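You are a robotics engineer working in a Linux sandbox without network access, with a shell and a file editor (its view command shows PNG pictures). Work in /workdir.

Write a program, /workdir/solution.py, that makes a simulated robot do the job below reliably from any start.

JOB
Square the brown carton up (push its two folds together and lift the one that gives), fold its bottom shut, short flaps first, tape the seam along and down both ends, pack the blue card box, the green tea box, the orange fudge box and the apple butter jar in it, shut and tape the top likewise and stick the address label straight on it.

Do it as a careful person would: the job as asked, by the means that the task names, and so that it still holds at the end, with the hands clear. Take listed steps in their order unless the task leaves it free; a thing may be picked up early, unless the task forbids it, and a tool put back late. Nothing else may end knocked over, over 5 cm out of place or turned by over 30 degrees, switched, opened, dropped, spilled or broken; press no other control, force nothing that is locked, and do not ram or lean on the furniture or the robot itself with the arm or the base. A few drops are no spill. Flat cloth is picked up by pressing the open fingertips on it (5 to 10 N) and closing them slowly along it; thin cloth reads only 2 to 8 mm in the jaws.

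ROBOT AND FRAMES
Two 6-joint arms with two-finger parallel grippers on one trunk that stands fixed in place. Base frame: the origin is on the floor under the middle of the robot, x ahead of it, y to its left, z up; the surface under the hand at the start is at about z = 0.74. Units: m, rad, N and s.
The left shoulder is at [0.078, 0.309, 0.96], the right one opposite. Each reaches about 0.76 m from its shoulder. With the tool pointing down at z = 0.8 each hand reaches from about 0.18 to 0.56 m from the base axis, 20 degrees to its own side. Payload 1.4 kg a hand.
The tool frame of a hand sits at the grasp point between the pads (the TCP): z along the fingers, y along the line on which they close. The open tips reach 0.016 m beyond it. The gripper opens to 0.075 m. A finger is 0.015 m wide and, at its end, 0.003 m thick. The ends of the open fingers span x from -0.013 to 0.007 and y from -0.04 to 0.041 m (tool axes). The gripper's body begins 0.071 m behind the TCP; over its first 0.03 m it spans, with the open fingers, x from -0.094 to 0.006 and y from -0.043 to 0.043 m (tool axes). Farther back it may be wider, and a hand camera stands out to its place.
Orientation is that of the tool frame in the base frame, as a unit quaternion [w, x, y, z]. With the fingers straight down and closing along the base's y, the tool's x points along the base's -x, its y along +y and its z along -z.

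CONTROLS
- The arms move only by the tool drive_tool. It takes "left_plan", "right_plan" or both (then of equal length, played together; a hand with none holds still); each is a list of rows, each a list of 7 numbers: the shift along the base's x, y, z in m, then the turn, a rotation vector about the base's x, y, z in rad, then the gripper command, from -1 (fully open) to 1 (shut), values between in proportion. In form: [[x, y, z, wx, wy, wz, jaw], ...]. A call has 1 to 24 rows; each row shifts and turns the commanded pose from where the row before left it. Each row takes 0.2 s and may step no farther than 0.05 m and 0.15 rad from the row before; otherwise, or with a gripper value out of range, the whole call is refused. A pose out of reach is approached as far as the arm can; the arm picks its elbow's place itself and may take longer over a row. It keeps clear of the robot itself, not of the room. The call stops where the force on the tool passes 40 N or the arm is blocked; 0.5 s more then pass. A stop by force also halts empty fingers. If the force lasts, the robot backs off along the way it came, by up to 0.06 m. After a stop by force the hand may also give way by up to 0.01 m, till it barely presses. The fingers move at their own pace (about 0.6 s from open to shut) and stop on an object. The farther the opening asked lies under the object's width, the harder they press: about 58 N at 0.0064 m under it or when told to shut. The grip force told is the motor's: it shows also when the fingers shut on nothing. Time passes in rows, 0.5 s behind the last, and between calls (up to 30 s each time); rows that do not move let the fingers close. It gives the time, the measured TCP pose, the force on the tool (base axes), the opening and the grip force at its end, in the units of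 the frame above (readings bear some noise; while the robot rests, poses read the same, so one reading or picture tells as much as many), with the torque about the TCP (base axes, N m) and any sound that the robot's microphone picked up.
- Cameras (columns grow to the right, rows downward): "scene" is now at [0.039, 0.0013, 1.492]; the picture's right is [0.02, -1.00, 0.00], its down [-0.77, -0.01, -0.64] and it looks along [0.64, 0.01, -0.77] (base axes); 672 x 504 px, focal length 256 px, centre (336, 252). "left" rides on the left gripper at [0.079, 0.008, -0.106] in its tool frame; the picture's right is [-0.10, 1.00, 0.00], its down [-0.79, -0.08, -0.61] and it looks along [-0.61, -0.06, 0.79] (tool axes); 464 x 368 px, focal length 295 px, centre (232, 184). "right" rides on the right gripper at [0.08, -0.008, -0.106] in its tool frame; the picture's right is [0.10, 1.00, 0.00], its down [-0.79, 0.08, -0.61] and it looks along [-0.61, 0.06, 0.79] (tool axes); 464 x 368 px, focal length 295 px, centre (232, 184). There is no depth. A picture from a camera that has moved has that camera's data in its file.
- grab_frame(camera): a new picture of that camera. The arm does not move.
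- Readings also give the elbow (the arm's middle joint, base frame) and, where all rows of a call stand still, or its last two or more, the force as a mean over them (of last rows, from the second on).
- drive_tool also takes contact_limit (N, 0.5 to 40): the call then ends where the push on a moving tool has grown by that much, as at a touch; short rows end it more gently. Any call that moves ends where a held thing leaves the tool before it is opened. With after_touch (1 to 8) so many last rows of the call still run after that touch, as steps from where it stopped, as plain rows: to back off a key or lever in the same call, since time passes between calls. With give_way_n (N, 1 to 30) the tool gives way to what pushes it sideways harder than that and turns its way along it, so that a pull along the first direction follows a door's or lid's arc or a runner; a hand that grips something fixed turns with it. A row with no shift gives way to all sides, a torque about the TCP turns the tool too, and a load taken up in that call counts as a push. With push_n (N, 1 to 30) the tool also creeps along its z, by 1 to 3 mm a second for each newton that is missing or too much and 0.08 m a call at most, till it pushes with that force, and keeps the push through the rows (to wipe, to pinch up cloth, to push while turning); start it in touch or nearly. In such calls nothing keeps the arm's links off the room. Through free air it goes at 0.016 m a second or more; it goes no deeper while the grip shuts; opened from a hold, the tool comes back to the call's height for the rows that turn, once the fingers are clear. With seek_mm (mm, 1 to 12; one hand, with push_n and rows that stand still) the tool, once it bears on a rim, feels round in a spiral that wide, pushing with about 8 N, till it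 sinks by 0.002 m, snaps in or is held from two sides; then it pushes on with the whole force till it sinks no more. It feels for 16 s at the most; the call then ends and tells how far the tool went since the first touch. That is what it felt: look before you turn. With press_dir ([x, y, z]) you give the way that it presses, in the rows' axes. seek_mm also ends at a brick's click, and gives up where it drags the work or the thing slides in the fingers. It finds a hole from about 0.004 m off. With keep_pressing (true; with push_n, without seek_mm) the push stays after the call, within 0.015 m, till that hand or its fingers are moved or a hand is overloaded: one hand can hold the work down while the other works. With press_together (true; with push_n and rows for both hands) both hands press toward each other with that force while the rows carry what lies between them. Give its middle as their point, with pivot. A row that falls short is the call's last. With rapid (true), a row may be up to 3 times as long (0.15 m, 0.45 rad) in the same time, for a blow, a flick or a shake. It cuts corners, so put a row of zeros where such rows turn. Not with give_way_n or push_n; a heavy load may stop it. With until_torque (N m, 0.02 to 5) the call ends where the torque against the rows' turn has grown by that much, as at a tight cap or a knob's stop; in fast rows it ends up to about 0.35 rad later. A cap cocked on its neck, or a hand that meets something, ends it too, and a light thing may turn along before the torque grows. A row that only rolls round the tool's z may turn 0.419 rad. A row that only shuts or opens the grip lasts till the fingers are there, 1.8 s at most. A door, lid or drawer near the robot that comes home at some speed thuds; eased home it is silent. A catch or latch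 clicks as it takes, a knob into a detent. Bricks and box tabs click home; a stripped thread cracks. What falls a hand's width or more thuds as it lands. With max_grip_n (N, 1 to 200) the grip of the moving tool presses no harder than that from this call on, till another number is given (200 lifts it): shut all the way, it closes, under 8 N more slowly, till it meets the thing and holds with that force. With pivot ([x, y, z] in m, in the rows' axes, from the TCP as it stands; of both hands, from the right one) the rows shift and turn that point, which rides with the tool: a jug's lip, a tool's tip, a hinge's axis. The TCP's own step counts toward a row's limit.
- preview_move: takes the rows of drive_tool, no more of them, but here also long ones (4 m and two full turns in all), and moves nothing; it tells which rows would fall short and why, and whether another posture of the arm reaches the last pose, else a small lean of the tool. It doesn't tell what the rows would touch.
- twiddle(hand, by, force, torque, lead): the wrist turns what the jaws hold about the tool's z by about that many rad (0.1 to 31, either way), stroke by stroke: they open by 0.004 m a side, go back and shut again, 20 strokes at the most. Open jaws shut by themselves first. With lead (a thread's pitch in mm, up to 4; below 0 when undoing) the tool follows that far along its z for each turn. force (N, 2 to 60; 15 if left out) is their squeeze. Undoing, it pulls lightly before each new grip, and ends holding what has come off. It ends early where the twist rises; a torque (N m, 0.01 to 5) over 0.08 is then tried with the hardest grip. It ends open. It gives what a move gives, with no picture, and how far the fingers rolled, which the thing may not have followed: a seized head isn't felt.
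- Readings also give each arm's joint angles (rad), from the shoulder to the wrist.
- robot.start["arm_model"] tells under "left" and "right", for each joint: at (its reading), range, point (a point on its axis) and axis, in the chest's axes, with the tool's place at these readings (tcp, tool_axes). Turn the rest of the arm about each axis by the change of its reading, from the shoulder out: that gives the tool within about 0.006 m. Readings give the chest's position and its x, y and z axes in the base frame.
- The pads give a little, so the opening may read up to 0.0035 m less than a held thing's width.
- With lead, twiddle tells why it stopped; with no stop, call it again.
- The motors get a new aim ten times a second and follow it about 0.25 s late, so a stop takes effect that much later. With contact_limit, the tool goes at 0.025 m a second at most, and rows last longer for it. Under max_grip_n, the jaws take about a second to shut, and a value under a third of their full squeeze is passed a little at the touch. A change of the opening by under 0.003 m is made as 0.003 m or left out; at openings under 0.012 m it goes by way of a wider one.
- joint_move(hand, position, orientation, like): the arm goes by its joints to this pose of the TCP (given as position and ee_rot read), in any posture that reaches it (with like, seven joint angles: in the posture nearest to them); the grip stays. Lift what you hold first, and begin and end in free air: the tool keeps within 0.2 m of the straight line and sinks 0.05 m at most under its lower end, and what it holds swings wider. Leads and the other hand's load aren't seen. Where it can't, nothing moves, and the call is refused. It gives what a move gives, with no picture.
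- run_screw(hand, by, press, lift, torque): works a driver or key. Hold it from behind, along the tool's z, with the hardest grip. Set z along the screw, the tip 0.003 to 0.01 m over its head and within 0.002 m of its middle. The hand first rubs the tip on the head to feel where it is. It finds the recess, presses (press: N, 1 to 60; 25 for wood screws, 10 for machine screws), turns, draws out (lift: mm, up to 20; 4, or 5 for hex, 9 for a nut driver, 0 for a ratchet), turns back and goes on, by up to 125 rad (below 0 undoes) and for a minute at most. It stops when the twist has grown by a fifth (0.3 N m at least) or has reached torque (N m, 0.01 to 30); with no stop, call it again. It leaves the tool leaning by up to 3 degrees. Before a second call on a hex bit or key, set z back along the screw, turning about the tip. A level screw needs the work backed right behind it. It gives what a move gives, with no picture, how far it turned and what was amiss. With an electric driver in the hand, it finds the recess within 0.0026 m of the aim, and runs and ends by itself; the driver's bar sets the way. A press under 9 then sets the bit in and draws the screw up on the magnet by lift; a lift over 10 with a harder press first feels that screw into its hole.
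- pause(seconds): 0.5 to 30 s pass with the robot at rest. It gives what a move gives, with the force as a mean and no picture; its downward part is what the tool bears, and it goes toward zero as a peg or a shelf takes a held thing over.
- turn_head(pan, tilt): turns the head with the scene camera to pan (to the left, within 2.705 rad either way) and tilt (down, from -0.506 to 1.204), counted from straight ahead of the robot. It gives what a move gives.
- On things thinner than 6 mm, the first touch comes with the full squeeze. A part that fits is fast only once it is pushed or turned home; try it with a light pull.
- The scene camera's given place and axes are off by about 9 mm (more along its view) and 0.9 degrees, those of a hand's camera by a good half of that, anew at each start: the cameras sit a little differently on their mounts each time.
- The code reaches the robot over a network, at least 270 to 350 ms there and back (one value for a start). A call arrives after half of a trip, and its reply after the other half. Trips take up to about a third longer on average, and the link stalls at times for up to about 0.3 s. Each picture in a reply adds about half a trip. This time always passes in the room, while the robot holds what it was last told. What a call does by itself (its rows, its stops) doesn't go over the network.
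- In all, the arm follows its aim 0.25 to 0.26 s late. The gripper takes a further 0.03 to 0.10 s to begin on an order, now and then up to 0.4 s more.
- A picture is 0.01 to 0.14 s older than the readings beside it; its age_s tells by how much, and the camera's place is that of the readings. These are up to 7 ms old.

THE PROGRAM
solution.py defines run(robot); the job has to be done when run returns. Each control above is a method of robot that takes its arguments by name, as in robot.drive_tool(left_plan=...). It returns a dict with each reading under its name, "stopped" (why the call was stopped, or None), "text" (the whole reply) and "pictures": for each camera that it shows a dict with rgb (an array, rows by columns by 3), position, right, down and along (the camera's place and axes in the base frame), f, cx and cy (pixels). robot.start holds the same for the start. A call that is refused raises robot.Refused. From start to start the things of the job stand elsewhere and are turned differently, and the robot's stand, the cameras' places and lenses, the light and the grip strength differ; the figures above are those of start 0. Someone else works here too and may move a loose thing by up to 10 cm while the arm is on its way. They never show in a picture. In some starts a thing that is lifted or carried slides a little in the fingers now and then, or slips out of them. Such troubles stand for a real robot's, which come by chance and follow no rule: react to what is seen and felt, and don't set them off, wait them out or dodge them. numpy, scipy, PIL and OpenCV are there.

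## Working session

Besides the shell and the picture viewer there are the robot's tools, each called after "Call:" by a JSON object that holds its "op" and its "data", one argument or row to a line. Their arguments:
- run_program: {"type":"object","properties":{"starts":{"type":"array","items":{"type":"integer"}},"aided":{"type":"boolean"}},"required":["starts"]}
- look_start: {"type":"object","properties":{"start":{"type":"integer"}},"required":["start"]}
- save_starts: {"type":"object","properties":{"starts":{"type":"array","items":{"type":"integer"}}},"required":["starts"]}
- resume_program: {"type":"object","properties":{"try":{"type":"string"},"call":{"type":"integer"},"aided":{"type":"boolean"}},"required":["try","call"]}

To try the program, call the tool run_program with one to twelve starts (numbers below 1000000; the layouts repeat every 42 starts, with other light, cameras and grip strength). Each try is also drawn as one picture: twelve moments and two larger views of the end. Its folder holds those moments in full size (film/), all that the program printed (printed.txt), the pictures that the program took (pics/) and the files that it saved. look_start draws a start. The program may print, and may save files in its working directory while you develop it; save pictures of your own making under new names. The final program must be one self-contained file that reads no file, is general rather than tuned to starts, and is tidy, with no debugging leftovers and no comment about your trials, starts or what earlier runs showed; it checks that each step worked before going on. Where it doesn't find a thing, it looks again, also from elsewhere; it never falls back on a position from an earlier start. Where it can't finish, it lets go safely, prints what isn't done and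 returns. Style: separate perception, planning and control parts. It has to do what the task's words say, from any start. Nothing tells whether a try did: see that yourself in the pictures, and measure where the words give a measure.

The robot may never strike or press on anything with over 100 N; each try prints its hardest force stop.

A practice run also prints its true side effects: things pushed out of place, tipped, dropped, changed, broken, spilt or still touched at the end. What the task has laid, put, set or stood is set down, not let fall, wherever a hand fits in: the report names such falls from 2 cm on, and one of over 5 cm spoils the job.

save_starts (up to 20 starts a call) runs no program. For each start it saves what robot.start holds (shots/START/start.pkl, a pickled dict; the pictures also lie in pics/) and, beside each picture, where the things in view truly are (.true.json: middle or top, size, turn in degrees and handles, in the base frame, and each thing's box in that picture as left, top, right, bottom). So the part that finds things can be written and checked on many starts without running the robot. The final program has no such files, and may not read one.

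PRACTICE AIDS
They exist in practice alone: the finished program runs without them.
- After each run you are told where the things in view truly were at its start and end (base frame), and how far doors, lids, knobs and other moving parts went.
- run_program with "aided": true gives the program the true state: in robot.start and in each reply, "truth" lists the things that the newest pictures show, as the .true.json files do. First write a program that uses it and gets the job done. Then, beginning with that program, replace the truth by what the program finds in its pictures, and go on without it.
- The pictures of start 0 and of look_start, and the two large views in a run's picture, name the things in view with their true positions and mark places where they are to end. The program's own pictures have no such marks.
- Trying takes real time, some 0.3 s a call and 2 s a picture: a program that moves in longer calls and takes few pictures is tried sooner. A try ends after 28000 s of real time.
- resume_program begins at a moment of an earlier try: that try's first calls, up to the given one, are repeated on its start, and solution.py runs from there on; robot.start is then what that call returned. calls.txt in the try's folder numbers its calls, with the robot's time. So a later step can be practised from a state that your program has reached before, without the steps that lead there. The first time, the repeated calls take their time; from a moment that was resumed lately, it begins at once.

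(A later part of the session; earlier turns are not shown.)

```bash
cd /workdir && cat src/60_scripts.py
```

```text
# ======================================================================================
# Planning: the moves of each step
# ======================================================================================

UNKNOWN_ROOM = Room([BASE.box((0.1, -1, 0), (1.2, 1, 0.83)), BASE.box((0.56, -0.6, 0), (1.2, 0.1, 1.02))], [])


def posture(arm, joints):
    return Path(arm, *arm.chain(joints)[:2], spot=NIL)


def showing_postures(arm, view, room):
    """Postures in which the shut fingers' tip is seen, clear of the arm, against a plain ground."""
    random = np.random.default_rng(0)
    tips = random.uniform((0.24, -0.2, 0.86), (0.52, 0.42, 1.0), (12000, 3)) * (1, arm.side, 1) + (0, -0.1, 0)
    turns = Rotation.random(len(tips), random).as_matrix()
    joints, margin = arm.solve(tips - turns @ TIP, turns)
    fine = (margin > 0.15) & (turns[:, 2, 2] < 0) & view.plain()[view.pixels(tips)]
    joints, rays = joints[fine], (view.origin - tips[fine]) / length(view.origin - tips[fine])[:, None]
    centres, radii = arm.balls(joints)
    apart = length(np.cross(centres - tips[fine, None], rays[:, None])) - radii
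    return joints[(apart[:, FINGER_BALLS:].min(1) > 0.022) & (room.clearance(arm, joints) > 0.04)]


def plan_retreat(here, room):
    """A short, straight way into the open that comes no nearer to anything."""
    back, up, near, distance = choices((0, 0.5, 1), (0.2, 1), (0, 0.5), (0.05, 0.1, 0.16))
    ways = vectors(-near, 0, up) - back[..., None] * here.turns[0][:, 2]
    path = here.shifted(ways * (distance * np.linspace(0, 1, 6) / length(ways))[..., None])
    joints, margin = path.joints()
    clear = room.holding(*room.touched).clearance(here.arm, joints, here.gaps[0], here.held)
    costs = (0.1 * distance[:, 0] + 2 * (clear[:, 0] - clear.min(1)) + np.maximum(0.02 - clear[:, -1], 0)
             + 0.002 * np.abs(back - up + near)[:, 0] + np.maximum(0.03 - margin[:, 1:].min(1), 0))
    return path[costs.argmin(), -1:]


def tilted(lean, left=0.0, roll=0.0):
    """Tool axes: straight down, rolled, then tilted to point to the left and away from the robot."""
    return Ry(-lean) @ Rx(left) @ Rz(roll) @ DOWN


def downward(force):
    return vectors(0, 0, -np.asarray(force))


def plan_peek(point, room):
    """The right hand's camera looks steeply down at a point, past the fingers."""
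    camera, sight = V(0.08, -0.008, -0.106), V(-0.385, 0.04, 0.922)
    turns = tilted(*choices((-20, 0, 20, 40), (-20, 0, 20), range(-90, 91, 45)))
    return choose(12 * (1 + (turns @ sight)[..., 2]), (room, Path(RIGHT, point, turns, OPEN, spot=camera + 0.34 * sight)))


def plan_drag(flat, target, room):
    """Slide the flat carton under a fingertip of each hand."""
    frames = flat.toward(target, V(0, 0, 0, 0.25, 0.5, 0.75, 1, 1, 1))
    points = frames.place(flat.frame.local(flat.points())[:, None])
    space = room.space(points).min(0)
    if space.min() < min(space[0], space[-1], 0.01) - 0.002:
        raise Setback('there is no room to slide the carton')
    heights = V(0.06, 0.016, 0.008, 0.008, 0.008, 0.008, 0.008, 0.016, 0.06)
    lean, over, roll, x, inward = choices((0, 15, 28), (0, 20), (-45, 0, 45), (-0.07, -0.01, 0.05), (-0.02, 0.04))
    plan = Plan(moved=[points])
    for arm in ARMS:
        path = Path(arm, vectors(x, (0.15 - inward) * arm.side - 0.08, heights), tilted(lean, -arm.side * over, roll),
                    0, downward(7 * (heights < 0.01))).within(frames)
        plan += choose((lean / 25) ** 2 + (over / 25) ** 2 + (roll / 100) ** 2 + 3 * abs(x) + 5 * abs(inward),
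                       (room.beside(*plan), path))
    return plan


def plan_squaring(flat, room, most=140):
    """The left fingertip pins the ledge of the lower flap; the right one pushes the far fold up."""
    lead = -Carton.WALL / 2 - Carton.FLAP
    lean, left, y = choices((25, 21), (-10, -25, -40), (-0.02, 0.015))
    turn = tilted(lean, left, -90)

    def pin(ahead, heights, pushes=NIL):
        return room, Path(LEFT, vectors(lead + np.array(ahead), y, heights), turn, 0, pushes).within(flat.frame)
    plan = choose((25 - lean) / 5 + (left + 10) ** 2 / 900 + 30 * (y + 0.02),
                  pin(-0.015, V(0.06, 0.006, 0), downward([0, 0, 8])),
                  pin([-0.012, -0.008, 0.012], 0.006),
                  pin([0.012], 0.003, V(1, 0, -10)),
                  pin([0.012, -0.01, -0.01], V(0.007, 0.03, 0.07)))

    lean, roll = choices((0, -8, 8, 16), (0, -25, 25))
    shared = room.beside(plan.paths[2])

    def fold(shear, clear=0.0, force=0.0):
        over = ramp(shear, 100, 130)
        y = -0.11 - 0.16 * cosd(shear) - 0.0035 * sind(shear) + over * 0.015 * cosd(shear) - 0.002 * (1 - over)
        z = 0.0035 + 0.16 * sind(shear) - 0.0035 * cosd(shear) - over * 0.015 * sind(shear) - 0.012 * (1 - over)
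        points = vectors(lead + 0.02 + 0.06 * over, y - clear, np.maximum(z, 0) + np.maximum(clear - 0.015, 0) * 3)
        return shared, Path(RIGHT, points, tilted(lean, 22, roll), 0, vectors(0, force, 0)).within(flat.frame)
    start = flat.shear if flat.shear > 12 else 0.0
    arc = np.r_[start + V(2, 5, 8, 12, 16), np.arange(start + 22, most, 8), most]
    plan += choose((lean / 10) ** 2 + (roll / 25) ** 2,
                   fold(start, V(0.035, 0.015, 0.011, -0.004), V(0, 0, 0, 6 if start == 0 else 0)),
                   fold(arc, 0, np.interp(arc, (0, 20, 60), (6, 5, 1.5))),
                   fold(np.r_[np.linspace(most, 75, 7), 75], V(0, 0, 0, 0, 0, 0, 0, 0.025)))
    return plan + sweep(room, np.vstack([replace(flat, shear=shear).points() for shear in (2, 60, 100, most)]))


def plan_raising(arm, tube, target, room):
    """Hook the upper lead flap of the lying carton, pinch it and stand the carton on its tail."""
    tail = Carton.WALL / 2 + (0.002 if tube.tail_shut else Carton.FLAP)
    high = Carton.WIDE + Carton.CARD
    askew, first, last, along = choices((0, 25, 38, 50), (30, 40), (88, 81), (0, 0.04))
    hinge = vectors(-tail - Carton.WALL / 2, arm.side * along, high - Carton.CARD / 2)
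    turn = Rz(-arm.side * askew) @ tilted(90, 0, -90 * arm.side)

    def tipped(angles, shares, lift=0.0):
        """Frames on the edge on which the carton stands."""
        frames = tube.toward(target, shares)
        return frames.child(vectors(tail * (1 - shares) - high / 2 * shares, 0, lift), Ry(angles))

    def phase(angles, shares, lift=0.0, over=0.0, back=0.0, gap=OPEN):
        """The hand tips from its first to its last pitch; beyond that the flap bends."""
        edge = tipped(angles, shares, lift).place(hinge) + tipped(np.minimum(angles, last), shares).along(-Carton.FLAP, 0, 0)
        points = vectors(0.012, 0, over) - np.asarray(back)[..., None] * turn[..., 2]
        return room, Path(arm, points, turn, gap, spot=NIL).within(Frame(edge, tipped(np.clip(angles, first, last), shares).axes))
    parts = np.linspace(0, 1, 7)
    gaps = np.interp(parts, (0, 0.5, 1), (OPEN, 0.022, 0.014))      # narrow before the carton topples by itself
    plan = choose((askew / 55) ** 2 + (first - 30) / 25 + (88 - last) / 7 + 12 * along,
                  phase(0, 0, over=V(0.02, 0.025), back=V(0.06, 0)),
                  phase(first * parts, 0, over=gaps / 2 - 0.0015, gap=gaps),
                  phase(first, 0, over=0.002, gap=0),
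                  phase(first + (last - first) * parts, parts, 0.004 + 0.006 * (parts > 0), gap=0),
                  phase(last + (90 - last) * parts, 1, 0.004 - 0.01 * parts, gap=0),
                  phase(90, 1, over=0.012, back=V(0, 0.045)))
    shares = V(0, 0, 0.3, 0.6, 1, 1)
    body = tube.frame.child(V(tail, 0, 0)).local(tube.points())
    return plan + sweep(room, tipped(V(15, 35, 45, 55, 70, 90), shares).place(body[:, None]))


def plan_ends(frames, room, rise=0.05):
    """Clamp the carton's end walls between the edges of the outer pads and take it through frames."""
    plan = Plan()
    first, last = (Frame(frames.origin[i], frames.axes[i]) for i in (0, -1))
    for arm in ARMS:
        inward, lean = choices((35, 28, 42), range(-10, 61, 10))

        def phase(frame, out, up=0.0, force=0.0):
            return room, Path(arm, vectors(0, arm.side * (Carton.LONG / 2 + 0.0018 + out), up),
                              tilted(lean, -arm.side * inward), OPEN, vectors(0, -arm.side * force, 0.13 * force),
                              (0, arm.side * OPEN / 2, 0.014)).within(frame)
        plan += choose((inward - 35) ** 2 / 100 + (lean / 70) ** 2,
                       phase(first, V(0.03, 0.015, 0, 0), V(rise, 0, 0, 0), V(0, 0, 0, 5)),
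                       phase(frames, 0, 0, 5),
                       phase(last, V(0, 0.015, 0.03), V(0, 0, rise)))
        room = room.beside(plan.paths[1])
    return plan


def plan_tumble(carton, tube, room):
    """Lift the carton by its upper near corners, so that it swings over, and lay it on its far wall."""
    angles = np.arange(0, 91, 7.5)
    shares = ramp(angles, 5, 45)
    half = (Carton.WIDE + Carton.CARD) / 2
    lift = np.interp(angles, (0, 15, 40, 50, 85, 90), (0, 0.01, 0.01, -0.003, -0.003, 0))
    pivots = carton.toward(tube, shares).child(
        vectors(half * (1 - shares) - (Carton.WALL / 2 + Carton.FLAP) * shares, 0, lift))
    tipped = pivots.child(NIL, Ry(angles))
    grips = Frame(tipped.at(0.022 - 2 * half, 0, carton.rim.origin[2] - TABLE_Z - 0.02), pivots.axes)
    body = carton.frame.child(V(half, 0, 0)).local(carton.points())
    return plan_ends(grips, room) + sweep(room, tipped.place(body[:, None]))


def plan_shift(carton, target, room):
    """Slide the shut carton along the table."""
    frames = carton.toward(target, np.linspace(0, 1, 5))
    return (plan_ends(frames.child(V(0, 0, carton.rim.origin[2] - TABLE_Z - 0.025)), room)
            + sweep(room, frames.place(carton.frame.local(carton.points())[:, None])))


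def flap_keys(outward, angles, lever, along, clear=0.005, force=1.0):
    """Points, in the rim's frame, and pushes of a fingertip behind the flap on the given side."""
    short = outward[1] != 0
    hinge = outward * (Carton.LONG if short else Carton.WIDE) / 2 - short * 0.004 * UP
    angles, lever, along, clear, force = (np.asarray(value, float)[..., None]
                                          for value in (angles, lever, along, clear, force))
    blade, back = cosd(angles) * UP - sind(angles) * outward, cosd(angles) * outward + sind(angles) * UP
    moment = (0.12 + 0.1 * np.radians(angles)) * (1 if short else 1.5) * ramp(angles, -3, 12)
    push = force * moment / lever * (0.15 * ramp(angles, 90, 60) * blade - back)    # lest the tip slide to the hinge
    return hinge + along * np.abs(np.cross(outward, UP)) + lever * blade + clear * back, push


NEAR, FAR, TO_LEFT, TO_RIGHT = V(-1, 0, 0), V(1, 0, 0), V(0, 1, 0), V(0, -1, 0)


def steadied(carton):
    return replace(carton, shear=90, right=38)


def plan_steadying(carton, target, room):
    """The right hand pinches its short flap, slides the carton to its place and folds the flap part way.

    That keeps the carton square; pushed on its flaps alone, it would fold flat again.
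    """
    lean, along = choices((15, 5, 25), (0, -0.02, 0.02))
    frames = carton.toward(target, np.linspace(0, 1, 4)).child(carton.frame.local(carton.rim.origin))

    def phase(rim, angle, gap, rise=0.0):
        flap = rim.child(V(0, -Carton.LONG / 2, -0.004), Rx(-angle))
        return Path(RIGHT, vectors(along, 0, Carton.FLAP - 0.011 + rise), tilted(lean), gap, spot=NIL).within(flap)
    boxes = replace(target, near=0, far=0).boxes()
    placed = room.touching(*boxes[:5], boxes[6])
    return (choose(((lean - 15) / 20) ** 2,
                   (room.touching(*carton.boxes()), phase(carton.rim, carton.right, 0.06, V(0.045, 0))),
                   (room, phase(frames, carton.right, 0)),
                   (placed, phase(target.rim, V(12, 24, 36, 48, steadied(target).right), 0)),
                   (placed, phase(target.rim, V(33, 29), 0.03, V(0, 0.045))))
            + sweep(room, frames.place(carton.rim.local(carton.points())[:, None])))


HOLD_GAP = 0.056


def plan_short_flaps(carton, room, *beside):
    """The left hand, astride the far flap, folds its short flap and holds it; the right bends its one well over."""
    rim, boxes = carton.rim, replace(carton, near=0, far=0).boxes()
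    room = room.touching(*boxes[:4], boxes[4])
    askew, last = choices((0, -7, 7), (70, 64))

    def left(angle, clear=0.004, force=1.0, outside=0.012, extra=NIL):
        lever = np.interp(angle, (0, 90), (0.062, 0.047))
        points, pushes = flap_keys(TO_LEFT, angle, lever, Carton.WIDE / 2 + outside - HOLD_GAP, clear, force)
        turn = Rz(askew) @ tilted(0, -60 - (last - 60) * ramp(angle, 0, 90), -90)
        return room.beside(*beside), Path(LEFT, points, turn, HOLD_GAP, pushes + extra, (0.003, -HOLD_GAP / 2, 0.016)).within(rim)
    angles = np.linspace(-6, 90, 11)
    plan = choose((askew / 7) ** 2 + (70 - last) / 4, left(V(-6, -6), V(0.045, 0.015)), left(angles),
                  left(V(102), force=0, outside=0.005, extra=downward(15)))

    lean, inward, upright, roll = choices((15, 30, 45), (45, 32, 20), (8, 18), (90, 70, 50))
    shared = room.touching(boxes[6]).beside(plan.paths[2])

    def right(angle, clear=0.005, force=1.0, shift=NIL):
        share = np.interp(angle, (0, 90, 140), (0, 0.6, 1))
        lever = np.interp(angle, (100, 150), (0.055, 0.062))
        points, pushes = flap_keys(TO_RIGHT, angle, lever, share * (upright - 8) / 500, clear, force)
        turn = tilted(lean + (upright - lean) * share, inward + (10 - inward) * ramp(angle, 30, 140), roll)
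        return shared, Path(RIGHT, points + shift, turn, 0, pushes).within(rim)
    return plan + choose((lean / 60) ** 2 + ((45 - inward) / 25) ** 2 + ((90 - roll) / 50) ** 2,
                         right(V(10, 10), V(0.025, 0.012), 0, shift=np.outer((0.04, 0), UP)),
                         right(angles[2:], force=ramp(angles[2:], 20, 45)),
                         right(np.arange(100, 157, 8)),
                         right(V(145, 125, 100, 80, 70), V(0.005, 0.005, 0.005, 0.005, 0.03), 0))


def plan_long_flaps(carton, room, *beside):
    """The right hand folds the near flap and stays astride its edge; the left folds the far one and holds both."""
    rim, boxes = carton.rim, replace(carton, far=0).boxes()
    angles = np.r_[-6, np.arange(0, 91, 10)]
    left_by, = choices((0, 10, -10, -20))
    shared = room.touching(*boxes[:4], boxes[6]).beside(*beside)

    def right(angle, clear=0.003, force=1.0, extra=NIL, shift=NIL):
        lever = np.interp(angle, (30, 90), (0.063, 0.05))
        points, pushes = flap_keys(NEAR, angle, lever, np.interp(angle, (35, 90), (0.03, 0.0)), clear, force)
        return shared, Path(RIGHT, points + shift, Rz(left_by) @ tilted(45, 0, 90), OPEN, pushes + extra,
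                            (0, -OPEN / 2, 0.016)).within(rim)
    plan = choose((left_by / 12) ** 2,
                  right(V(-6, -6), V(0.035, 0.015), shift=np.outer((0.04, 0), UP)),
                  right(angles),
                  right(V(90), 0.002, 0, downward(12)),
                  right(V(90, 90), V(0.01, 0.05), 0, shift=np.outer((0.005, 0.03), NEAR)))

    askew, left_by = choices((0, -15, 15, -30), (-48, -40, -56))
    shared = room.touching(*boxes[:4]).beside(plan.paths[2])

    def left(angle, clear=0.003, force=1.0, extra=NIL):
        points, pushes = flap_keys(FAR, angle, 0.057, 0.06, clear, force)
        return shared, Path(LEFT, points, Rz(askew) @ tilted(0, left_by, -90), HOLD_GAP,
                            pushes + extra, (0, HOLD_GAP / 2, 0.016)).within(rim)
    plan += choose((askew / 20) ** 2 + ((left_by + 48) / 12) ** 2,
                   left(V(-6), 0.01), left(angles), left(V(90), 0.002, 0, downward(17)))
    hold = plan.paths[-1]
    plan.paths[-1] = replace(hold, points=hold.tcp() + hold.turns @ TIP, spot=TIP)
    return plan


def plan_holding(carton, room):
    """The left hand presses down the long flaps, which have sprung back."""
    askew, left_by = choices((0, -15, 15, -30), (-48, -40, -56))
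    path = Path(LEFT, vectors(-0.002, 0.06, V(0.085, 0.05, 0.002)), Rz(askew) @ tilted(0, left_by, -90), HOLD_GAP,
                downward([0, 0, 17])).within(carton.rim)
    return choose((askew / 20) ** 2 + ((left_by + 48) / 12) ** 2, (room.touching(*carton.boxes()[:4]), path))


GUN_GRASP = Frame(V(-0.197, 0.0325, Gun.MIDDLE - 0.004), tilted(8, 0, 180))
GUN_GAP = 0.062


def in_hand(thing, grasp):
    """Points of a thing in the frame of the tool that has it by the given grasp."""
    return grasp.local(thing.frame.local(thing.points(0.06)))


def grasping(arm, frame, grasp, gap, *rises):
    """The tool at a grasp of the thing with the given frame, raised by each of the heights."""
    return Path(arm, grasp.origin, grasp.axes, gap, spot=NIL).within(frame).shifted(np.outer(rises, UP))


def plan_gun_lift(gun, room):
    """Take the gun by its handle, as it is held for taping."""
    grasp = Frame(GUN_GRASP.origin[None, None], GUN_GRASP.axes)
    held = in_hand(gun, GUN_GRASP)
    return choose([0], (room.touching(*gun.boxes()[1:]), grasping(RIGHT, gun.frame, grasp, GUN_GAP, 0.09, 0)),
                  (room, replace(grasping(RIGHT, gun.frame, grasp, 0, 0.02, 0.1), held=held)))


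def plan_gun_slide(gun, target, room):
    """Slide the gun along the table by its handle."""
    roll, lean = choices((0, 180), (10, 22, 35))
    grasp = Frame(GUN_GRASP.origin + vectors(-0.03 * (roll == 0), 0, 0), tilted(lean, 0, roll))
    frames = gun.toward(target, np.linspace(0, 1, 5))
    return (choose((lean / 30) ** 2, (room.touching(*gun.boxes()[1:]), grasping(RIGHT, gun.frame, grasp, GUN_GAP, 0.09, 0)),
                   (room, grasping(RIGHT, frames, grasp, 0, 0.002)),
                   (room, grasping(RIGHT, target.frame, grasp, GUN_GAP, 0, 0.09)))
            + sweep(room, frames.place(gun.frame.local(gun.points())[:, None])))


def plan_gun_pull(gun, room):
    """Reach over the handle of a gun that is too far off and draw it nearer."""
    lean, askew = choices((20, 30, 40, 50), (0, -15, 15))
    handle = gun.handle().at(0.03, 0, 0)
    side = -np.sign(gun.frame.local(RIGHT.root)[1])
    turn = Rz(heading(handle - RIGHT.root) + askew) @ tilted(lean)
    across = side * (0.012 + sind(lean) / cosd(lean) * V(-0.01, 0.024, 0.024, 0.024, -0.01)
                     + V(0.014, 0.014, -0.05, -0.038, -0.038))
    path = Path(RIGHT, handle + gun.frame.along(0, across, V(0.045, -0.008, -0.008, -0.008, 0.045)), turn)
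    return choose((lean / 30) ** 2 + (askew / 20) ** 2, (room.touching(*gun.boxes()), path[:, :2]), (room, path[:, 2:]))


def plan_taping(carton, grasp, room):
    """Roll the tape up the right wall, along the seam and down the left wall, where it is cut."""
    rim, top = carton.rim, replace(carton, near=90, right=90, far=90, left=90).boxes()[:8]
    wall = Carton.LONG / 2 + 0.015
    upright = np.array([(0, 0, -1), (0, -1, 0), (-1, 0, 0)], float)
    held = in_hand(Gun(0, 0, 0), grasp)
    room = room.touching(*top)
    lowest, = choices((45, 48, 55))

    def phase(*keys):
        y, z, share, sideways, down = np.array(keys, float).T
        turn = Rx((lowest - 92) * share + 2) @ upright @ grasp.axes
        return room, Path(RIGHT, vectors(0, y, z), turn, 0, vectors(0, sideways, -down),
                          grasp.local(Gun.MIDDLE * UP), held).within(rim)
    plan = choose((lowest - 45) / 2,
                  phase((-wall - 0.035, 0.03, 0, 0, 0), (-wall - 0.03, -0.05, 0, 0, 0), (-wall - 0.008, -0.053, 0, 0, 0)),
                  phase(*[(-wall, -0.053, 0, 1.5, 0)] * 2),
                  phase((-wall, -0.053, 0, 4.5, 0), (-wall, -0.011, 0, 4.5, 0)),
                  phase((-wall - 0.004, -0.008, 0, 0, 0), (-wall - 0.004, 0.012, 0, 0, 0), (-0.118, 0.02, 0, 0, 0),
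                        (-0.105, 0.02, 0, 0, 0)),
                  phase((-0.105, 0.014, 0, 0, 6), (-0.03, 0.014, 0.05, 0, 6)),
                  phase((0.08, 0.014, 0.8, 0, 6), (0.098, 0.014, 0.8, 0, 6), (0.098, 0.014, 0.8, 0, 1.5)),
                  phase((0.1, 0.018, 0.8, 0, 0), (0.122, 0.018, 0.85, 0, 0), (wall + 0.006, 0.005, 0.9, 0, 0),
                        (wall + 0.006, -0.008, 1, 0, 0)),
                  phase((wall, -0.008, 1, -4.5, 0), (wall, -0.05, 1, -4.5, 0), (wall, -0.05, 0.65, -4.5, 0)),
                  phase((wall + 0.015, -0.04, 0.8, 0, 0), (wall + 0.015, 0.05, 0.6, 0, 0), (-0.12, 0.06, 0, 0, 0)))

    toward, tilt, roll, y = choices((45, 30, 60, 75), (45, 60), range(0, 360, 45), (0.05, 0.02))
    press = Path(LEFT, vectors(0.06, y, V(0.035, 0.008, 0.002)), Rz(toward) @ tilted(-tilt, 0, roll), 0,
                 downward([0, 0, 20])).within(rim)
    gun = plan.paths[4][-1:] + plan.paths[5][:1] + plan.paths[7][1:2]
    return plan + choose(10 * (0.05 - y) + (tilt - 45) / 50, (room.beside(gun.divided([4, 3]), plan.paths[8]), press))


def good_grasp(good, spin, lean, left=0.0, deepest=0.022):
    depth = min(good.size[2] - 0.004, deepest) - 0.03 * np.abs(sind(left)) * (good.size[2] < 0.03)
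    turn = Rz(spin) @ tilted(lean, left)
    return Frame(vectors(0, 0, good.size[2] - depth) - turn @ TIP, turn)


def with_held(plan, good):
    """The plan of taking a good and carrying it, with the good in the hand on its middle paths."""
    take = plan.paths[0]
    held = Frame(take.tcp()[-1], take.turns[-1]).local(good.points(0.03))
    plan.paths[1:-1] = [replace(path, held=held) for path in plan.paths[1:-1]]
    return plan


def plan_move(arm, good, target, room):
    """Take a good across its width and set it down elsewhere. Jaws that come askew turn it square."""
    leans = (0, 15, 30, 45, -15, -30, -45)
    spin, lean, askew, left = (choices(range(0, 360, 30), leans, [0], [0]) if good.round
                               else choices((0, 180), leans, (0, -18, 18), (0, -8, 8)))
    meeting, grasp = good_grasp(good, spin + askew, lean, left), good_grasp(good, spin, lean, left)
    gap = min(OPEN, good.size[1] + 0.024)
    plan = choose((lean / 30) ** 2 + (askew / 12) ** 2 + (left / 6) ** 2,
                  (room, grasping(arm, good.frame, meeting, gap, 0.07, 0)),
                  (room, grasping(arm, good.frame, meeting, 0, 0.07)),
                  (room, grasping(arm, target.frame, grasp, 0, 0.07, 0)),
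                  (room, grasping(arm, target.frame, grasp, gap, 0, 0.07)))
    return with_held(plan, good) + sweep(room, target.points())


# The goods go into two stacks, which leave room for the right short flap to be bent inward.
# For each: how far beyond the seam its middle is, how much the hand leans, and what it lies on.
STOWAGE = {'blue card box': (0.04, 20, None), 'green tea box': (-0.032, 0, None),
           'orange fudge box': (-0.032, 0, 'green tea box'), 'apple butter jar': (0.042, 16, 'blue card box')}
PACKING_DEPTH = 0.014


def plan_stowing(good, carton, room):
    """The right hand, which fits the carton only lengthwise, enters at the middle and goes over to a wall."""
    across, lean, under = STOWAGE[good.name]
    floor = 0.008 + sum(below.size[2] for below in GOODS if below.name == under) + good.size[1] / 2 * sind(lean)
    over = Carton.WALL + Carton.FLAP + 0.025 - floor
    grasp = good_grasp(good, np.zeros((1, 1)), 0, deepest=PACKING_DEPTH)

    def phase(gap, shares, rises):
        leans = lean * np.interp(rises, (0.07, over), (1, 0.4))
        frames = carton.frame.child(vectors(across * shares, 0.01, floor + rises), Ry(-leans) @ Rz(-90))
        return room, grasping(RIGHT, frames, grasp, gap, 0)
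    return choose([0], phase(0, V(0.3, 0.4, 1, 1), V(over, 0.07, 0.03, 0)),
                  phase(good.size[1] + 0.01, V(1, 1, 0.4, 0.3) - V(0, 0.01, 0, 0) * lean, V(0, 0.025, 0.07, over)))


def plan_packing(good, carton, room):
    """Take a good from the table and stow it."""
    spin, = choices(range(0, 360, 30) if good.round else (0, 180))
    grasp, outside = good_grasp(good, spin, 0, deepest=PACKING_DEPTH), room.holding(*carton.boxes())
    plan = choose(0 * spin, (outside, grasping(RIGHT, good.frame, grasp, min(OPEN, good.size[1] + 0.024), 0.07, 0)),
                  (outside, grasping(RIGHT, good.frame, grasp, 0, 0.07)))
    return with_held(plan + plan_stowing(good, carton, room), good)


def plan_labelling(feeder, carton, room):
    """The left hand draws the label off and lays it beside the seam; the right holds it while the left lets go."""
    rim, top = carton.rim.child(V(0, 0, Carton.CARD / 2)), carton.boxes()
    askew, roll, half, lean = choices((0, 15, -15, 30, -30, 45), (-90, 90), (-1, 1), (78, 68, 58))
    hold = vectors(-LABEL[0] / 2 + 0.016, 0.018 * sind(askew) * 2, 0)

    def at_feeder(gap, back, up):
        turn = Rz(-askew) @ tilted(lean, 0, roll)
        points = hold + vectors(-np.array(back) * cosd(askew), np.array(back) * sind(askew), up)
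        return room.holding(*top).touching(feeder.boxes()[0]), Path(LEFT, points, turn, gap).within(feeder.label())

    def at_carton(gap, back, up):
        label = rim.child(vectors(0.032 * half, 0.008, 0), Rz(-90))
        points = hold + vectors(-np.array(back) * cosd(askew), np.array(back) * sind(askew), up)
        return (room.holding(feeder.boxes()[0]).touching(*top),
                Path(LEFT, points, Rz(-askew) @ tilted(68, 0, roll), gap).within(label))
    plan = choose((askew / 15) ** 2 + (roll > 0) / 2 + ((78 - lean) / 10) ** 2,
                  at_feeder(0.026, (0.05, 0.036, 0), (0.03, 0, 0)),
                  at_feeder(0, (0.01, 0.03, 0.05, 0.05), (0.003, 0.013, 0.043, 0.11)),
                  at_carton(0, (-0.014, -0.014, -0.008, -0.003, 0), (0.11, 0.068, 0.04, 0.02, 0.007)),
                  at_carton(0.009, (0, 0.03, 0.06), (0.011, 0.014, 0.06)))
    laid = plan.paths[2][-1:]
    spot = rim.at(np.sign(rim.local(laid.points[0])[0]) * 0.032, -0.025, 0)
    return plan + plan_dabs([spot], room.holding(feeder.boxes()[0]).touching(*top).beside(laid))


def plan_dabs(spots, room):
    """The right hand's shut fingers press on one spot after another; rubbing would drag the carton along."""
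    lean, left, roll = choices((15, 30, 40, -30), (0, 15), (0, 45, 90, -45, -90))
    points = np.concatenate([spot + np.outer((0.018, 0.002, 0, 0, 0.002, 0.018), UP) for spot in spots])
    points[[0, -1], 2] += 0.025
    path = Path(RIGHT, points, tilted(lean, left, roll), 0, downward(np.tile((0, 0, 7, 8, 0, 0), len(spots))))
    return choose((lean / 60) ** 2, (room, path))


def plan_smoothing(label, carton, room):
    """Press the label down all over, from its middle outward."""
    along, across = np.repeat((-0.015, -0.045, 0.015, 0.045), 2), 0.022 * V(1, -1, -1, 1, 1, -1, -1, 1)
    return plan_dabs(label.frame.at(across, along, Carton.WALL + Carton.CARD), room.touching(*carton.boxes()))
```

```bash
cd /workdir && cat src/50_planning.py src/65_places.py
```

```text
# ======================================================================================
# Planning: paths, reach and clearance
# ======================================================================================

@dataclass
class Path:
    """Course of one spot of a hand, with the tool's axes, the opening and the push at each key.

    Arrays with one more leading axis hold variants of the same course.
    """
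    arm: Arm
    points: np.ndarray
    turns: np.ndarray
    gaps: np.ndarray = 0.0
    pushes: np.ndarray = (0, 0, 0)
    spot: np.ndarray = tuple(TIP)
    held: np.ndarray = None             # points, in the tool frame, of what the hand holds

    def __post_init__(self):
        self.spot = np.asarray(self.spot, float)
        shape = np.broadcast_shapes((1,), np.shape(self.points)[:-1], np.shape(self.turns)[:-2],
                                    np.shape(self.gaps), np.shape(self.pushes)[:-1])
        for name, tail in (('points', (3,)), ('turns', (3, 3)), ('gaps', ()), ('pushes', (3,))):
            setattr(self, name, np.broadcast_to(np.asarray(getattr(self, name), float), shape + tail))

    def __len__(self):
        return len(self.points)

    def __getitem__(self, keys):
        return replace(self, points=self.points[keys], turns=self.turns[keys],
                       gaps=self.gaps[keys], pushes=self.pushes[keys])

    def __add__(self, later):
        """This course and then a later one, both told by the later one's spot."""
        first = replace(self, points=self.tcp() + self.turns @ later.spot)
        return replace(later, **{name: np.concatenate([getattr(first, name), getattr(later, name)])
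                                 for name in ('points', 'turns', 'gaps', 'pushes')})

    def tcp(self):
        return self.points - self.turns @ self.spot

    def shifted(self, shift, **changes):
        return replace(self, points=self.points + shift, **changes)

    def within(self, frame):
        """The course, told in a frame or in one frame for each key, in the base frame."""
        return replace(self, points=frame.place(self.points), turns=frame.axes @ self.turns,
                       pushes=turned(frame.axes, self.pushes))

    def joints(self):
        return self.arm.solve(self.tcp(), self.turns)

    def aims(self):
        """Joint angles to command so that the soft joints give the pushes, and their margin."""
        joints, margin = self.joints()
        if self.pushes.any():
            joints = joints + turned(self.arm.jacobian(joints, self.spot), self.pushes) / Arm.STIFFNESS
            margin = np.minimum(margin, np.minimum(joints - Arm.LOW, Arm.HIGH - joints).min(-1))
        return joints, margin

    def steps(self, step):
        """How many rows each leg between two keys needs."""
        return np.ceil(np.max([length(np.diff(self.points, axis=0)) / step,
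                               length(turn_between(self.turns[:-1], self.turns[1:])) / min(0.13, 8 * step),
                               length(np.diff(self.pushes, axis=0)) / 2.5,
                               np.ones(len(self) - 1)], 0) - 1e-6).astype(int)

    def divided(self, counts):
        """The course after its first key, with each leg cut into so many equal parts."""
        leg = np.repeat(np.arange(len(counts)), counts)
        part = np.concatenate([np.arange(1, n + 1) / n for n in counts])[:, None]
        swing = turn_between(self.turns[leg], self.turns[leg + 1]) * part

        def between(values):
            return values[leg] + (values[leg + 1] - values[leg]) * part
        return replace(self, points=between(self.points), turns=turn_of(swing) @ self.turns[leg],
                       gaps=between(self.gaps[:, None])[:, 0], pushes=between(self.pushes))

    def swept(self):
        """Balls (x, y, z, radius) that the arm fills along the course."""
        centres, radii = self.arm.balls(self.joints()[0], self.gaps.max(), self.held)
        return np.c_[centres.reshape(-1, 3), np.tile(radii, len(self))]


@dataclass
class Room:
    """What an arm has to keep clear of. Finger ends and held things may meet the touched boxes."""
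    boxes: list
    touched: list
    balls: list = ()                    # of the other arm: a radius and a tree of centres for each size

    MARGIN, ARMS_APART = 0.03, 0.016

    def holding(self, *boxes):
        return replace(self, boxes=[*self.boxes, *boxes])

    def touching(self, *boxes):
        return replace(self, touched=[*self.touched, *boxes])

    def beside(self, *paths):
        """The room with the other arm on the given paths."""
        balls = np.vstack([np.empty((0, 4))] + [path.swept() for path in paths])
        sizes = np.ceil(balls[:, 3] / 0.0045) * 0.0045
        return replace(self, balls=[(balls[sizes == size, 3].max(), cKDTree(balls[sizes == size, :3]))
                                    for size in np.unique(sizes)])

    def space(self, points):
        """How far points stay from what may not be touched."""
        return np.min([box.distance(points) for box in (PLATFORM, *self.boxes)], 0)

    def clearance(self, arm, joints, gap=0.0, held=None):
        centres, radii = arm.balls(joints, gap, held)
        shy = np.ones(len(radii), bool)
        shy[:FINGER_BALLS] = shy[len(HAND):-len(Arm.RADII)] = False
        least = np.full(centres.shape[:-2], 1.0)
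        for boxes, some in (([PLATFORM, TRUNK, *self.boxes], slice(None)), (self.touched, shy)):
            for box in boxes:
                least = np.minimum(least, (box.distance(centres[..., some, :]) - radii[some]).min(-1))
        for radius, tree in self.balls:
            apart = tree.query(centres, distance_upper_bound=radius + 0.09)[0]
            least = np.minimum(least, (apart - radii).min(-1) - radius - self.ARMS_APART)
        return least

    def route(self, arm, start, goal, gap, held):
        """Postures, ending with the goal, between which the arm can go straight in joint space."""
        if self.touched:
            return replace(self.holding(*self.touched), touched=[]).route(arm, start, goal, gap, held)
        weights = V(0.4, 0.4, 0.3, 0.22, 0.18, 0.12)
        ends = np.array([start, goal])
        at_ends = self.clearance(arm, ends, gap, held) - 0.002

        def apart(first, second):
            return length((first - second) * weights)

        def free(first, second):
            first, second = np.broadcast_arrays(np.atleast_2d(first), np.atleast_2d(second))
            parts = np.linspace(0, 1, int(apart(first, second).max() / 0.02) + 3)[:, None]
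            postures = first[:, None] + (second - first)[:, None] * parts
            wanted = np.minimum(self.MARGIN, (at_ends + 0.15 * apart(postures[..., None, :], ends)).min(-1))
            return (self.clearance(arm, postures, gap, held) >= wanted).all(-1)

        if free(start, goal)[0]:
            return [goal]
        random = np.random.default_rng(0)
        for spread in (0.25, 0.45, 0.7, 0.7):
            vias = start + (goal - start) * random.uniform(-0.2, 1.2, (160, 1)).clip(0, 1)
            vias = vias + spread * (random.normal(size=(160, 6)) - V(0, 0.6, 0.3, 0, 0, 0))
            vias = vias.clip(Arm.LOW + (0.1, 0.5, 0.5, 0.1, 0.4, 0.1), Arm.HIGH - (0.1, 0.1, 0.3, 0.1, 0.4, 0.1))
            vias = vias[(arm.solve(*arm.chain(vias)[:2])[1] > 0.05)
                        & (self.clearance(arm, vias, gap, held) > self.MARGIN)][:60]
            if not len(vias):
                continue
            first, last = vias[free(start, vias)], vias[free(goal, vias)]
            ways = apart(start, first)[:, None] + apart(first[:, None], last) + apart(last, goal)
            i, j = np.unravel_index(np.argsort(ways, None)[:60], ways.shape)
            for k in np.flatnonzero(free(first[i], last[j]))[:1] if len(i) else ():
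                return [first[i[k]], last[j[k]], goal]
        raise Setback(f'the {arm.name} arm finds no free way')


@dataclass
class Plan:
    """The paths of a step, what they cost, and the points through which its things are moved."""
    paths: list = field(default_factory=list)
    cost: float = 0.0
    moved: list = field(default_factory=list)

    def __iter__(self):
        return iter(self.paths)

    def __add__(self, other):
        return Plan(self.paths + other.paths, self.cost + other.cost, self.moved + other.moved)

    def swept(self):
        """Balls (x, y, z, radius) that arms and things fill in this step."""
        return np.vstack([path.swept() for path in self.paths]
                         + [np.c_[points.reshape(-1, 3), np.zeros(points.size // 3)] for points in self.moved])


def choices(*values):
    """Every combination of the values given, as columns that broadcast against a path's keys."""
    return np.array(list(itertools.product(*values)), float).T[..., None]


def tightness(clearance):
    return np.where(clearance > 0, 6 * np.maximum(1 - clearance / Room.MARGIN, 0) ** 2, np.inf)


def choose(costs, *phases):
    """The variant that is best in reach, clearance and its own cost over phases of room and path."""
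    arm = phases[0][1].arm
    margin = np.min([path.aims()[1].min(-1) for _, path in phases], 0)
    costs = np.ravel(costs) + 4 * np.maximum(1 - margin / 0.25, 0) ** 2
    order = [i for i in np.argsort(costs) if margin[i] > 0.02]
    choice, lowest = None, np.inf
    for some in (order[i:i + 12] for i in range(0, len(order), 12)):
        if costs[some[0]] >= lowest - 0.1:
            break
        clear = np.min([room.clearance(arm, path[some].joints()[0], path.gaps.max(), path.held).min(-1)
                        for room, path in phases], 0)
        total = costs[some] + tightness(clear)
        if total.min() < lowest:
            choice, lowest = some[total.argmin()], total.min()
    if choice is None:
        raise Setback(f'the {arm.name} hand has no {"room" if order else "reach"} for the move')
    return Plan([path[choice] for _, path in phases], lowest)


def sweep(room, points):
    """The plan of moving a thing through the given points."""
    cost = float(tightness(room.space(points).min()))
    if cost == np.inf:
        raise Setback('there is no room to move the thing')
    return Plan([], cost, [points])


def cheapest(options, planner, compare=10):
    """The best option and its plan among the first few, by their own costs, that can be planned."""
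    plans, trouble = [], Setback('there is no place for the move')
    for cost, option in sorted(options, key=lambda pair: pair[0]):
        try:
            plans.append((option, planner(option) + Plan(cost=cost)))
        except Setback as setback:
            trouble = setback
        if len(plans) == compare:
            break
    if not plans:
        raise trouble
    return min(plans, key=lambda pair: pair[1].cost)


def by_either_hand(planner):
    return cheapest([(0, arm) for arm in ARMS], planner)[1]


# ======================================================================================
# Planning: where each step is done
# ======================================================================================

SHUT = dict(near=90.0, right=90.0, far=90.0, left=90.0)
SPRUNG = dict(SHUT, near=53.0, far=53.0)
STAGE = np.array([(0.33, 0.06, TABLE_Z, 0.085)])        # where the left hand passes goods to the right


def around(thing, xs, ys, yaws, scales=(0.05, 0.05, 15)):
    """Other places for a thing, each with a cost that grows with its distance."""
    return [(np.sum((V(x - thing.x, y - thing.y, yaw - thing.yaw) / scales) ** 2),
             replace(thing, x=x, y=y, yaw=yaw)) for x in xs for y in ys for yaw in yaws]


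def resting(table, points, least):
    if table.inset(points).min() < least:
        raise Setback('the place is too near the table\'s edge')


def in_the_way(thing, needed, margin=0.02):
    """Whether a thing comes near any of some balls (x, y, z, radius)."""
    return min((box.distance(needed[:, :3]) - needed[:, 3]).min() for box in thing.boxes()) < margin


def plan_sealing(carton, table, room):
    """Closing and taping the upper end of the standing carton."""
    resting(table, carton.panels()[:4].reshape(-1, 3), -0.005)
    plan = plan_steadying(carton, carton, room)
    short = plan_short_flaps(carton, room, plan.paths[2][-1:])
    return plan + short + plan_long_flaps(carton, room, short.paths[2]) + plan_taping(carton, GUN_GRASP, room)


@dataclass
class Places:
    """The carton as it is to lie or stand for each stage, and the space that the work needs."""
    flat: Carton
    upturned: Carton
    lying: Carton
    upright: Carton
    needed: np.ndarray


def choose_places(scene):
    """Places for all stages, as if the goods and the gun were out of the way."""
    table, start = scene.table, scene.carton
    loose = [start, scene.gun, *scene.goods.values()]
    room = scene.room(*loose)
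    xs, ys = np.arange(0.345, 0.53, 0.015), np.arange(-0.25, -0.02, 0.02)

    def squaring(flat):
        resting(table, flat.frame.at(V(-0.146, -0.111), V(0, -0.29), 0), 0.012)
        plan = sweep(room, flat.points()) + plan_squaring(flat, room)
        plan += by_either_hand(lambda arm: plan_raising(arm, replace(flat, shear=90), upturned, room))
        return plan if flat is start else plan + plan_drag(start, flat, room)

    def turning(tube):
        resting(table, tube.frame.at(-0.131, V(-0.112, 0.112), 0), 0.008)
        return (plan_tumble(replace(upturned, **SHUT), tube, room)
                + by_either_hand(lambda arm: plan_raising(arm, tube, upright, room)))

    def at_bottom(carton):
        later = plan_tumble(replace(carton, **SHUT), Carton(0.48, -0.12, 5), Room([], []))
        return plan_sealing(carton, table, room) + Plan(cost=later.cost)

    def at_top(carton):
        later = (plan_stowing(GOODS[1], carton, room)
                 + plan_labelling(scene.feeder, replace(carton, **SHUT), scene.room(scene.feeder, *loose)))
        return plan_sealing(carton, table, room) + Plan(cost=later.cost)

    work = Carton(0.43, -0.13, 30, standing=True, shear=90)
    upturned, bottom = cheapest(around(work, xs, ys, (22, 28, 34, 40), (0.08, 0.08, 20)), at_bottom, 25)
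    upright, top = cheapest(around(replace(work, tail_shut=True), xs, ys, (22, 28, 34, 40), (0.08, 0.08, 20)), at_top, 25)
    lying, turn = cheapest(around(Carton(0.46, -0.13, 10, shear=90, tail_shut=True), xs, ys, (-10, 0, 10, 20),
                                  (0.08, 0.08, 30)), turning, 15)
    options = around(replace(start, x=0.45, y=-0.14, yaw=0), np.arange(0.395, 0.53, 0.01), np.arange(-0.29, -0.02, 0.02),
                     range(-20, 16, 5), (0.1, 0.1, 25))
    options = [(cost + (max(flat.y - table.y - 0.14, 0) / 0.04) ** 2, flat) for cost, flat in [(-1.5, start)] + options]
    flat, square = cheapest(options, squaring, 30)
    needed = (square + bottom + turn + top).swept()
    return Places(flat, upturned, lying, upright, needed[needed[:, 2] - needed[:, 3] < TABLE_Z + 0.09])


def plan_gun_parking(scene, places):
    """The nearest place for the gun where it is out of the way and can be taken up for taping."""
    gun, room = scene.gun, scene.room(scene.gun)
    later = scene.room(scene.gun, scene.carton).holding(*places.upturned.boxes())

    def parking(target):
        resting(scene.table, target.frame.place(np.array([NIL, Gun.ROLL, Gun.CENTRE])), 0.04)
        if in_the_way(target, places.needed):
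            raise Setback('there is no place for the tape gun')
        plan = plan_gun_lift(target, later)
        return Plan(cost=plan.cost) + (Plan() if target is gun else plan_gun_slide(gun, target, room))
    options = around(gun, np.arange(0.4, 0.7, 0.025), np.arange(-0.66, -0.4, 0.025), range(10, 71, 10), (0.15, 0.15, 60))
    return cheapest([(-2, gun)] + options, parking)


def plan_gun_return(gun, home, room):
    """The place nearest to where the gun first lay to which it can be slid back."""
    options = [(share, Gun(*(V(*astuple(home)) * (1 - share) + V(*astuple(gun)) * share))) for share in np.linspace(0, 1, 9)]
    return cheapest(options, lambda target: plan_gun_slide(gun, target, room), 1)[0]


def plan_clearing(good, scene, needed):
    """The nearest place for a good that is out of the way, and the move there."""
    room = scene.room(good)

    def clearing(target, margin):
        resting(scene.table, target.points(), margin / 3)
        if room.space(target.points()).min() < margin + 0.005 or in_the_way(target, needed, margin):
            raise Setback(f'there is no place for the {good.name}')
        return by_either_hand(lambda arm: plan_move(arm, good, target, room))
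    options = around(good, np.arange(0.23, 0.68, 0.02), np.arange(-0.02, 0.46, 0.02), good.yaw + good.turns(45), (0.2, 0.2, 120))
    with suppress(Setback):
        return cheapest(options, lambda target: clearing(target, 0.03), 6)
    return cheapest(options, lambda target: clearing(target, 0.015), 12)


def plan_passing(good, scene):
    """A place from which the right hand can pack a good, and the move there."""
    room = scene.room(good)

    def passing(target):
        resting(scene.table, target.points(), 0.005)
        if room.space(target.points()).min() < 0.025:
            raise Setback(f'there is no place for the {good.name}')
        onward = Plan(cost=plan_packing(target, scene.carton, scene.room(good, scene.carton)).cost)
        return by_either_hand(lambda arm: plan_move(arm, good, target, room)) + onward
    yaws = good.yaw + good.turns(30)
    return cheapest(around(replace(good, x=0.32, y=0.09), np.arange(0.24, 0.5, 0.025), np.arange(-0.04, 0.2, 0.025),
                           yaws, (0.08, 0.06, 150)), passing, 12)
```

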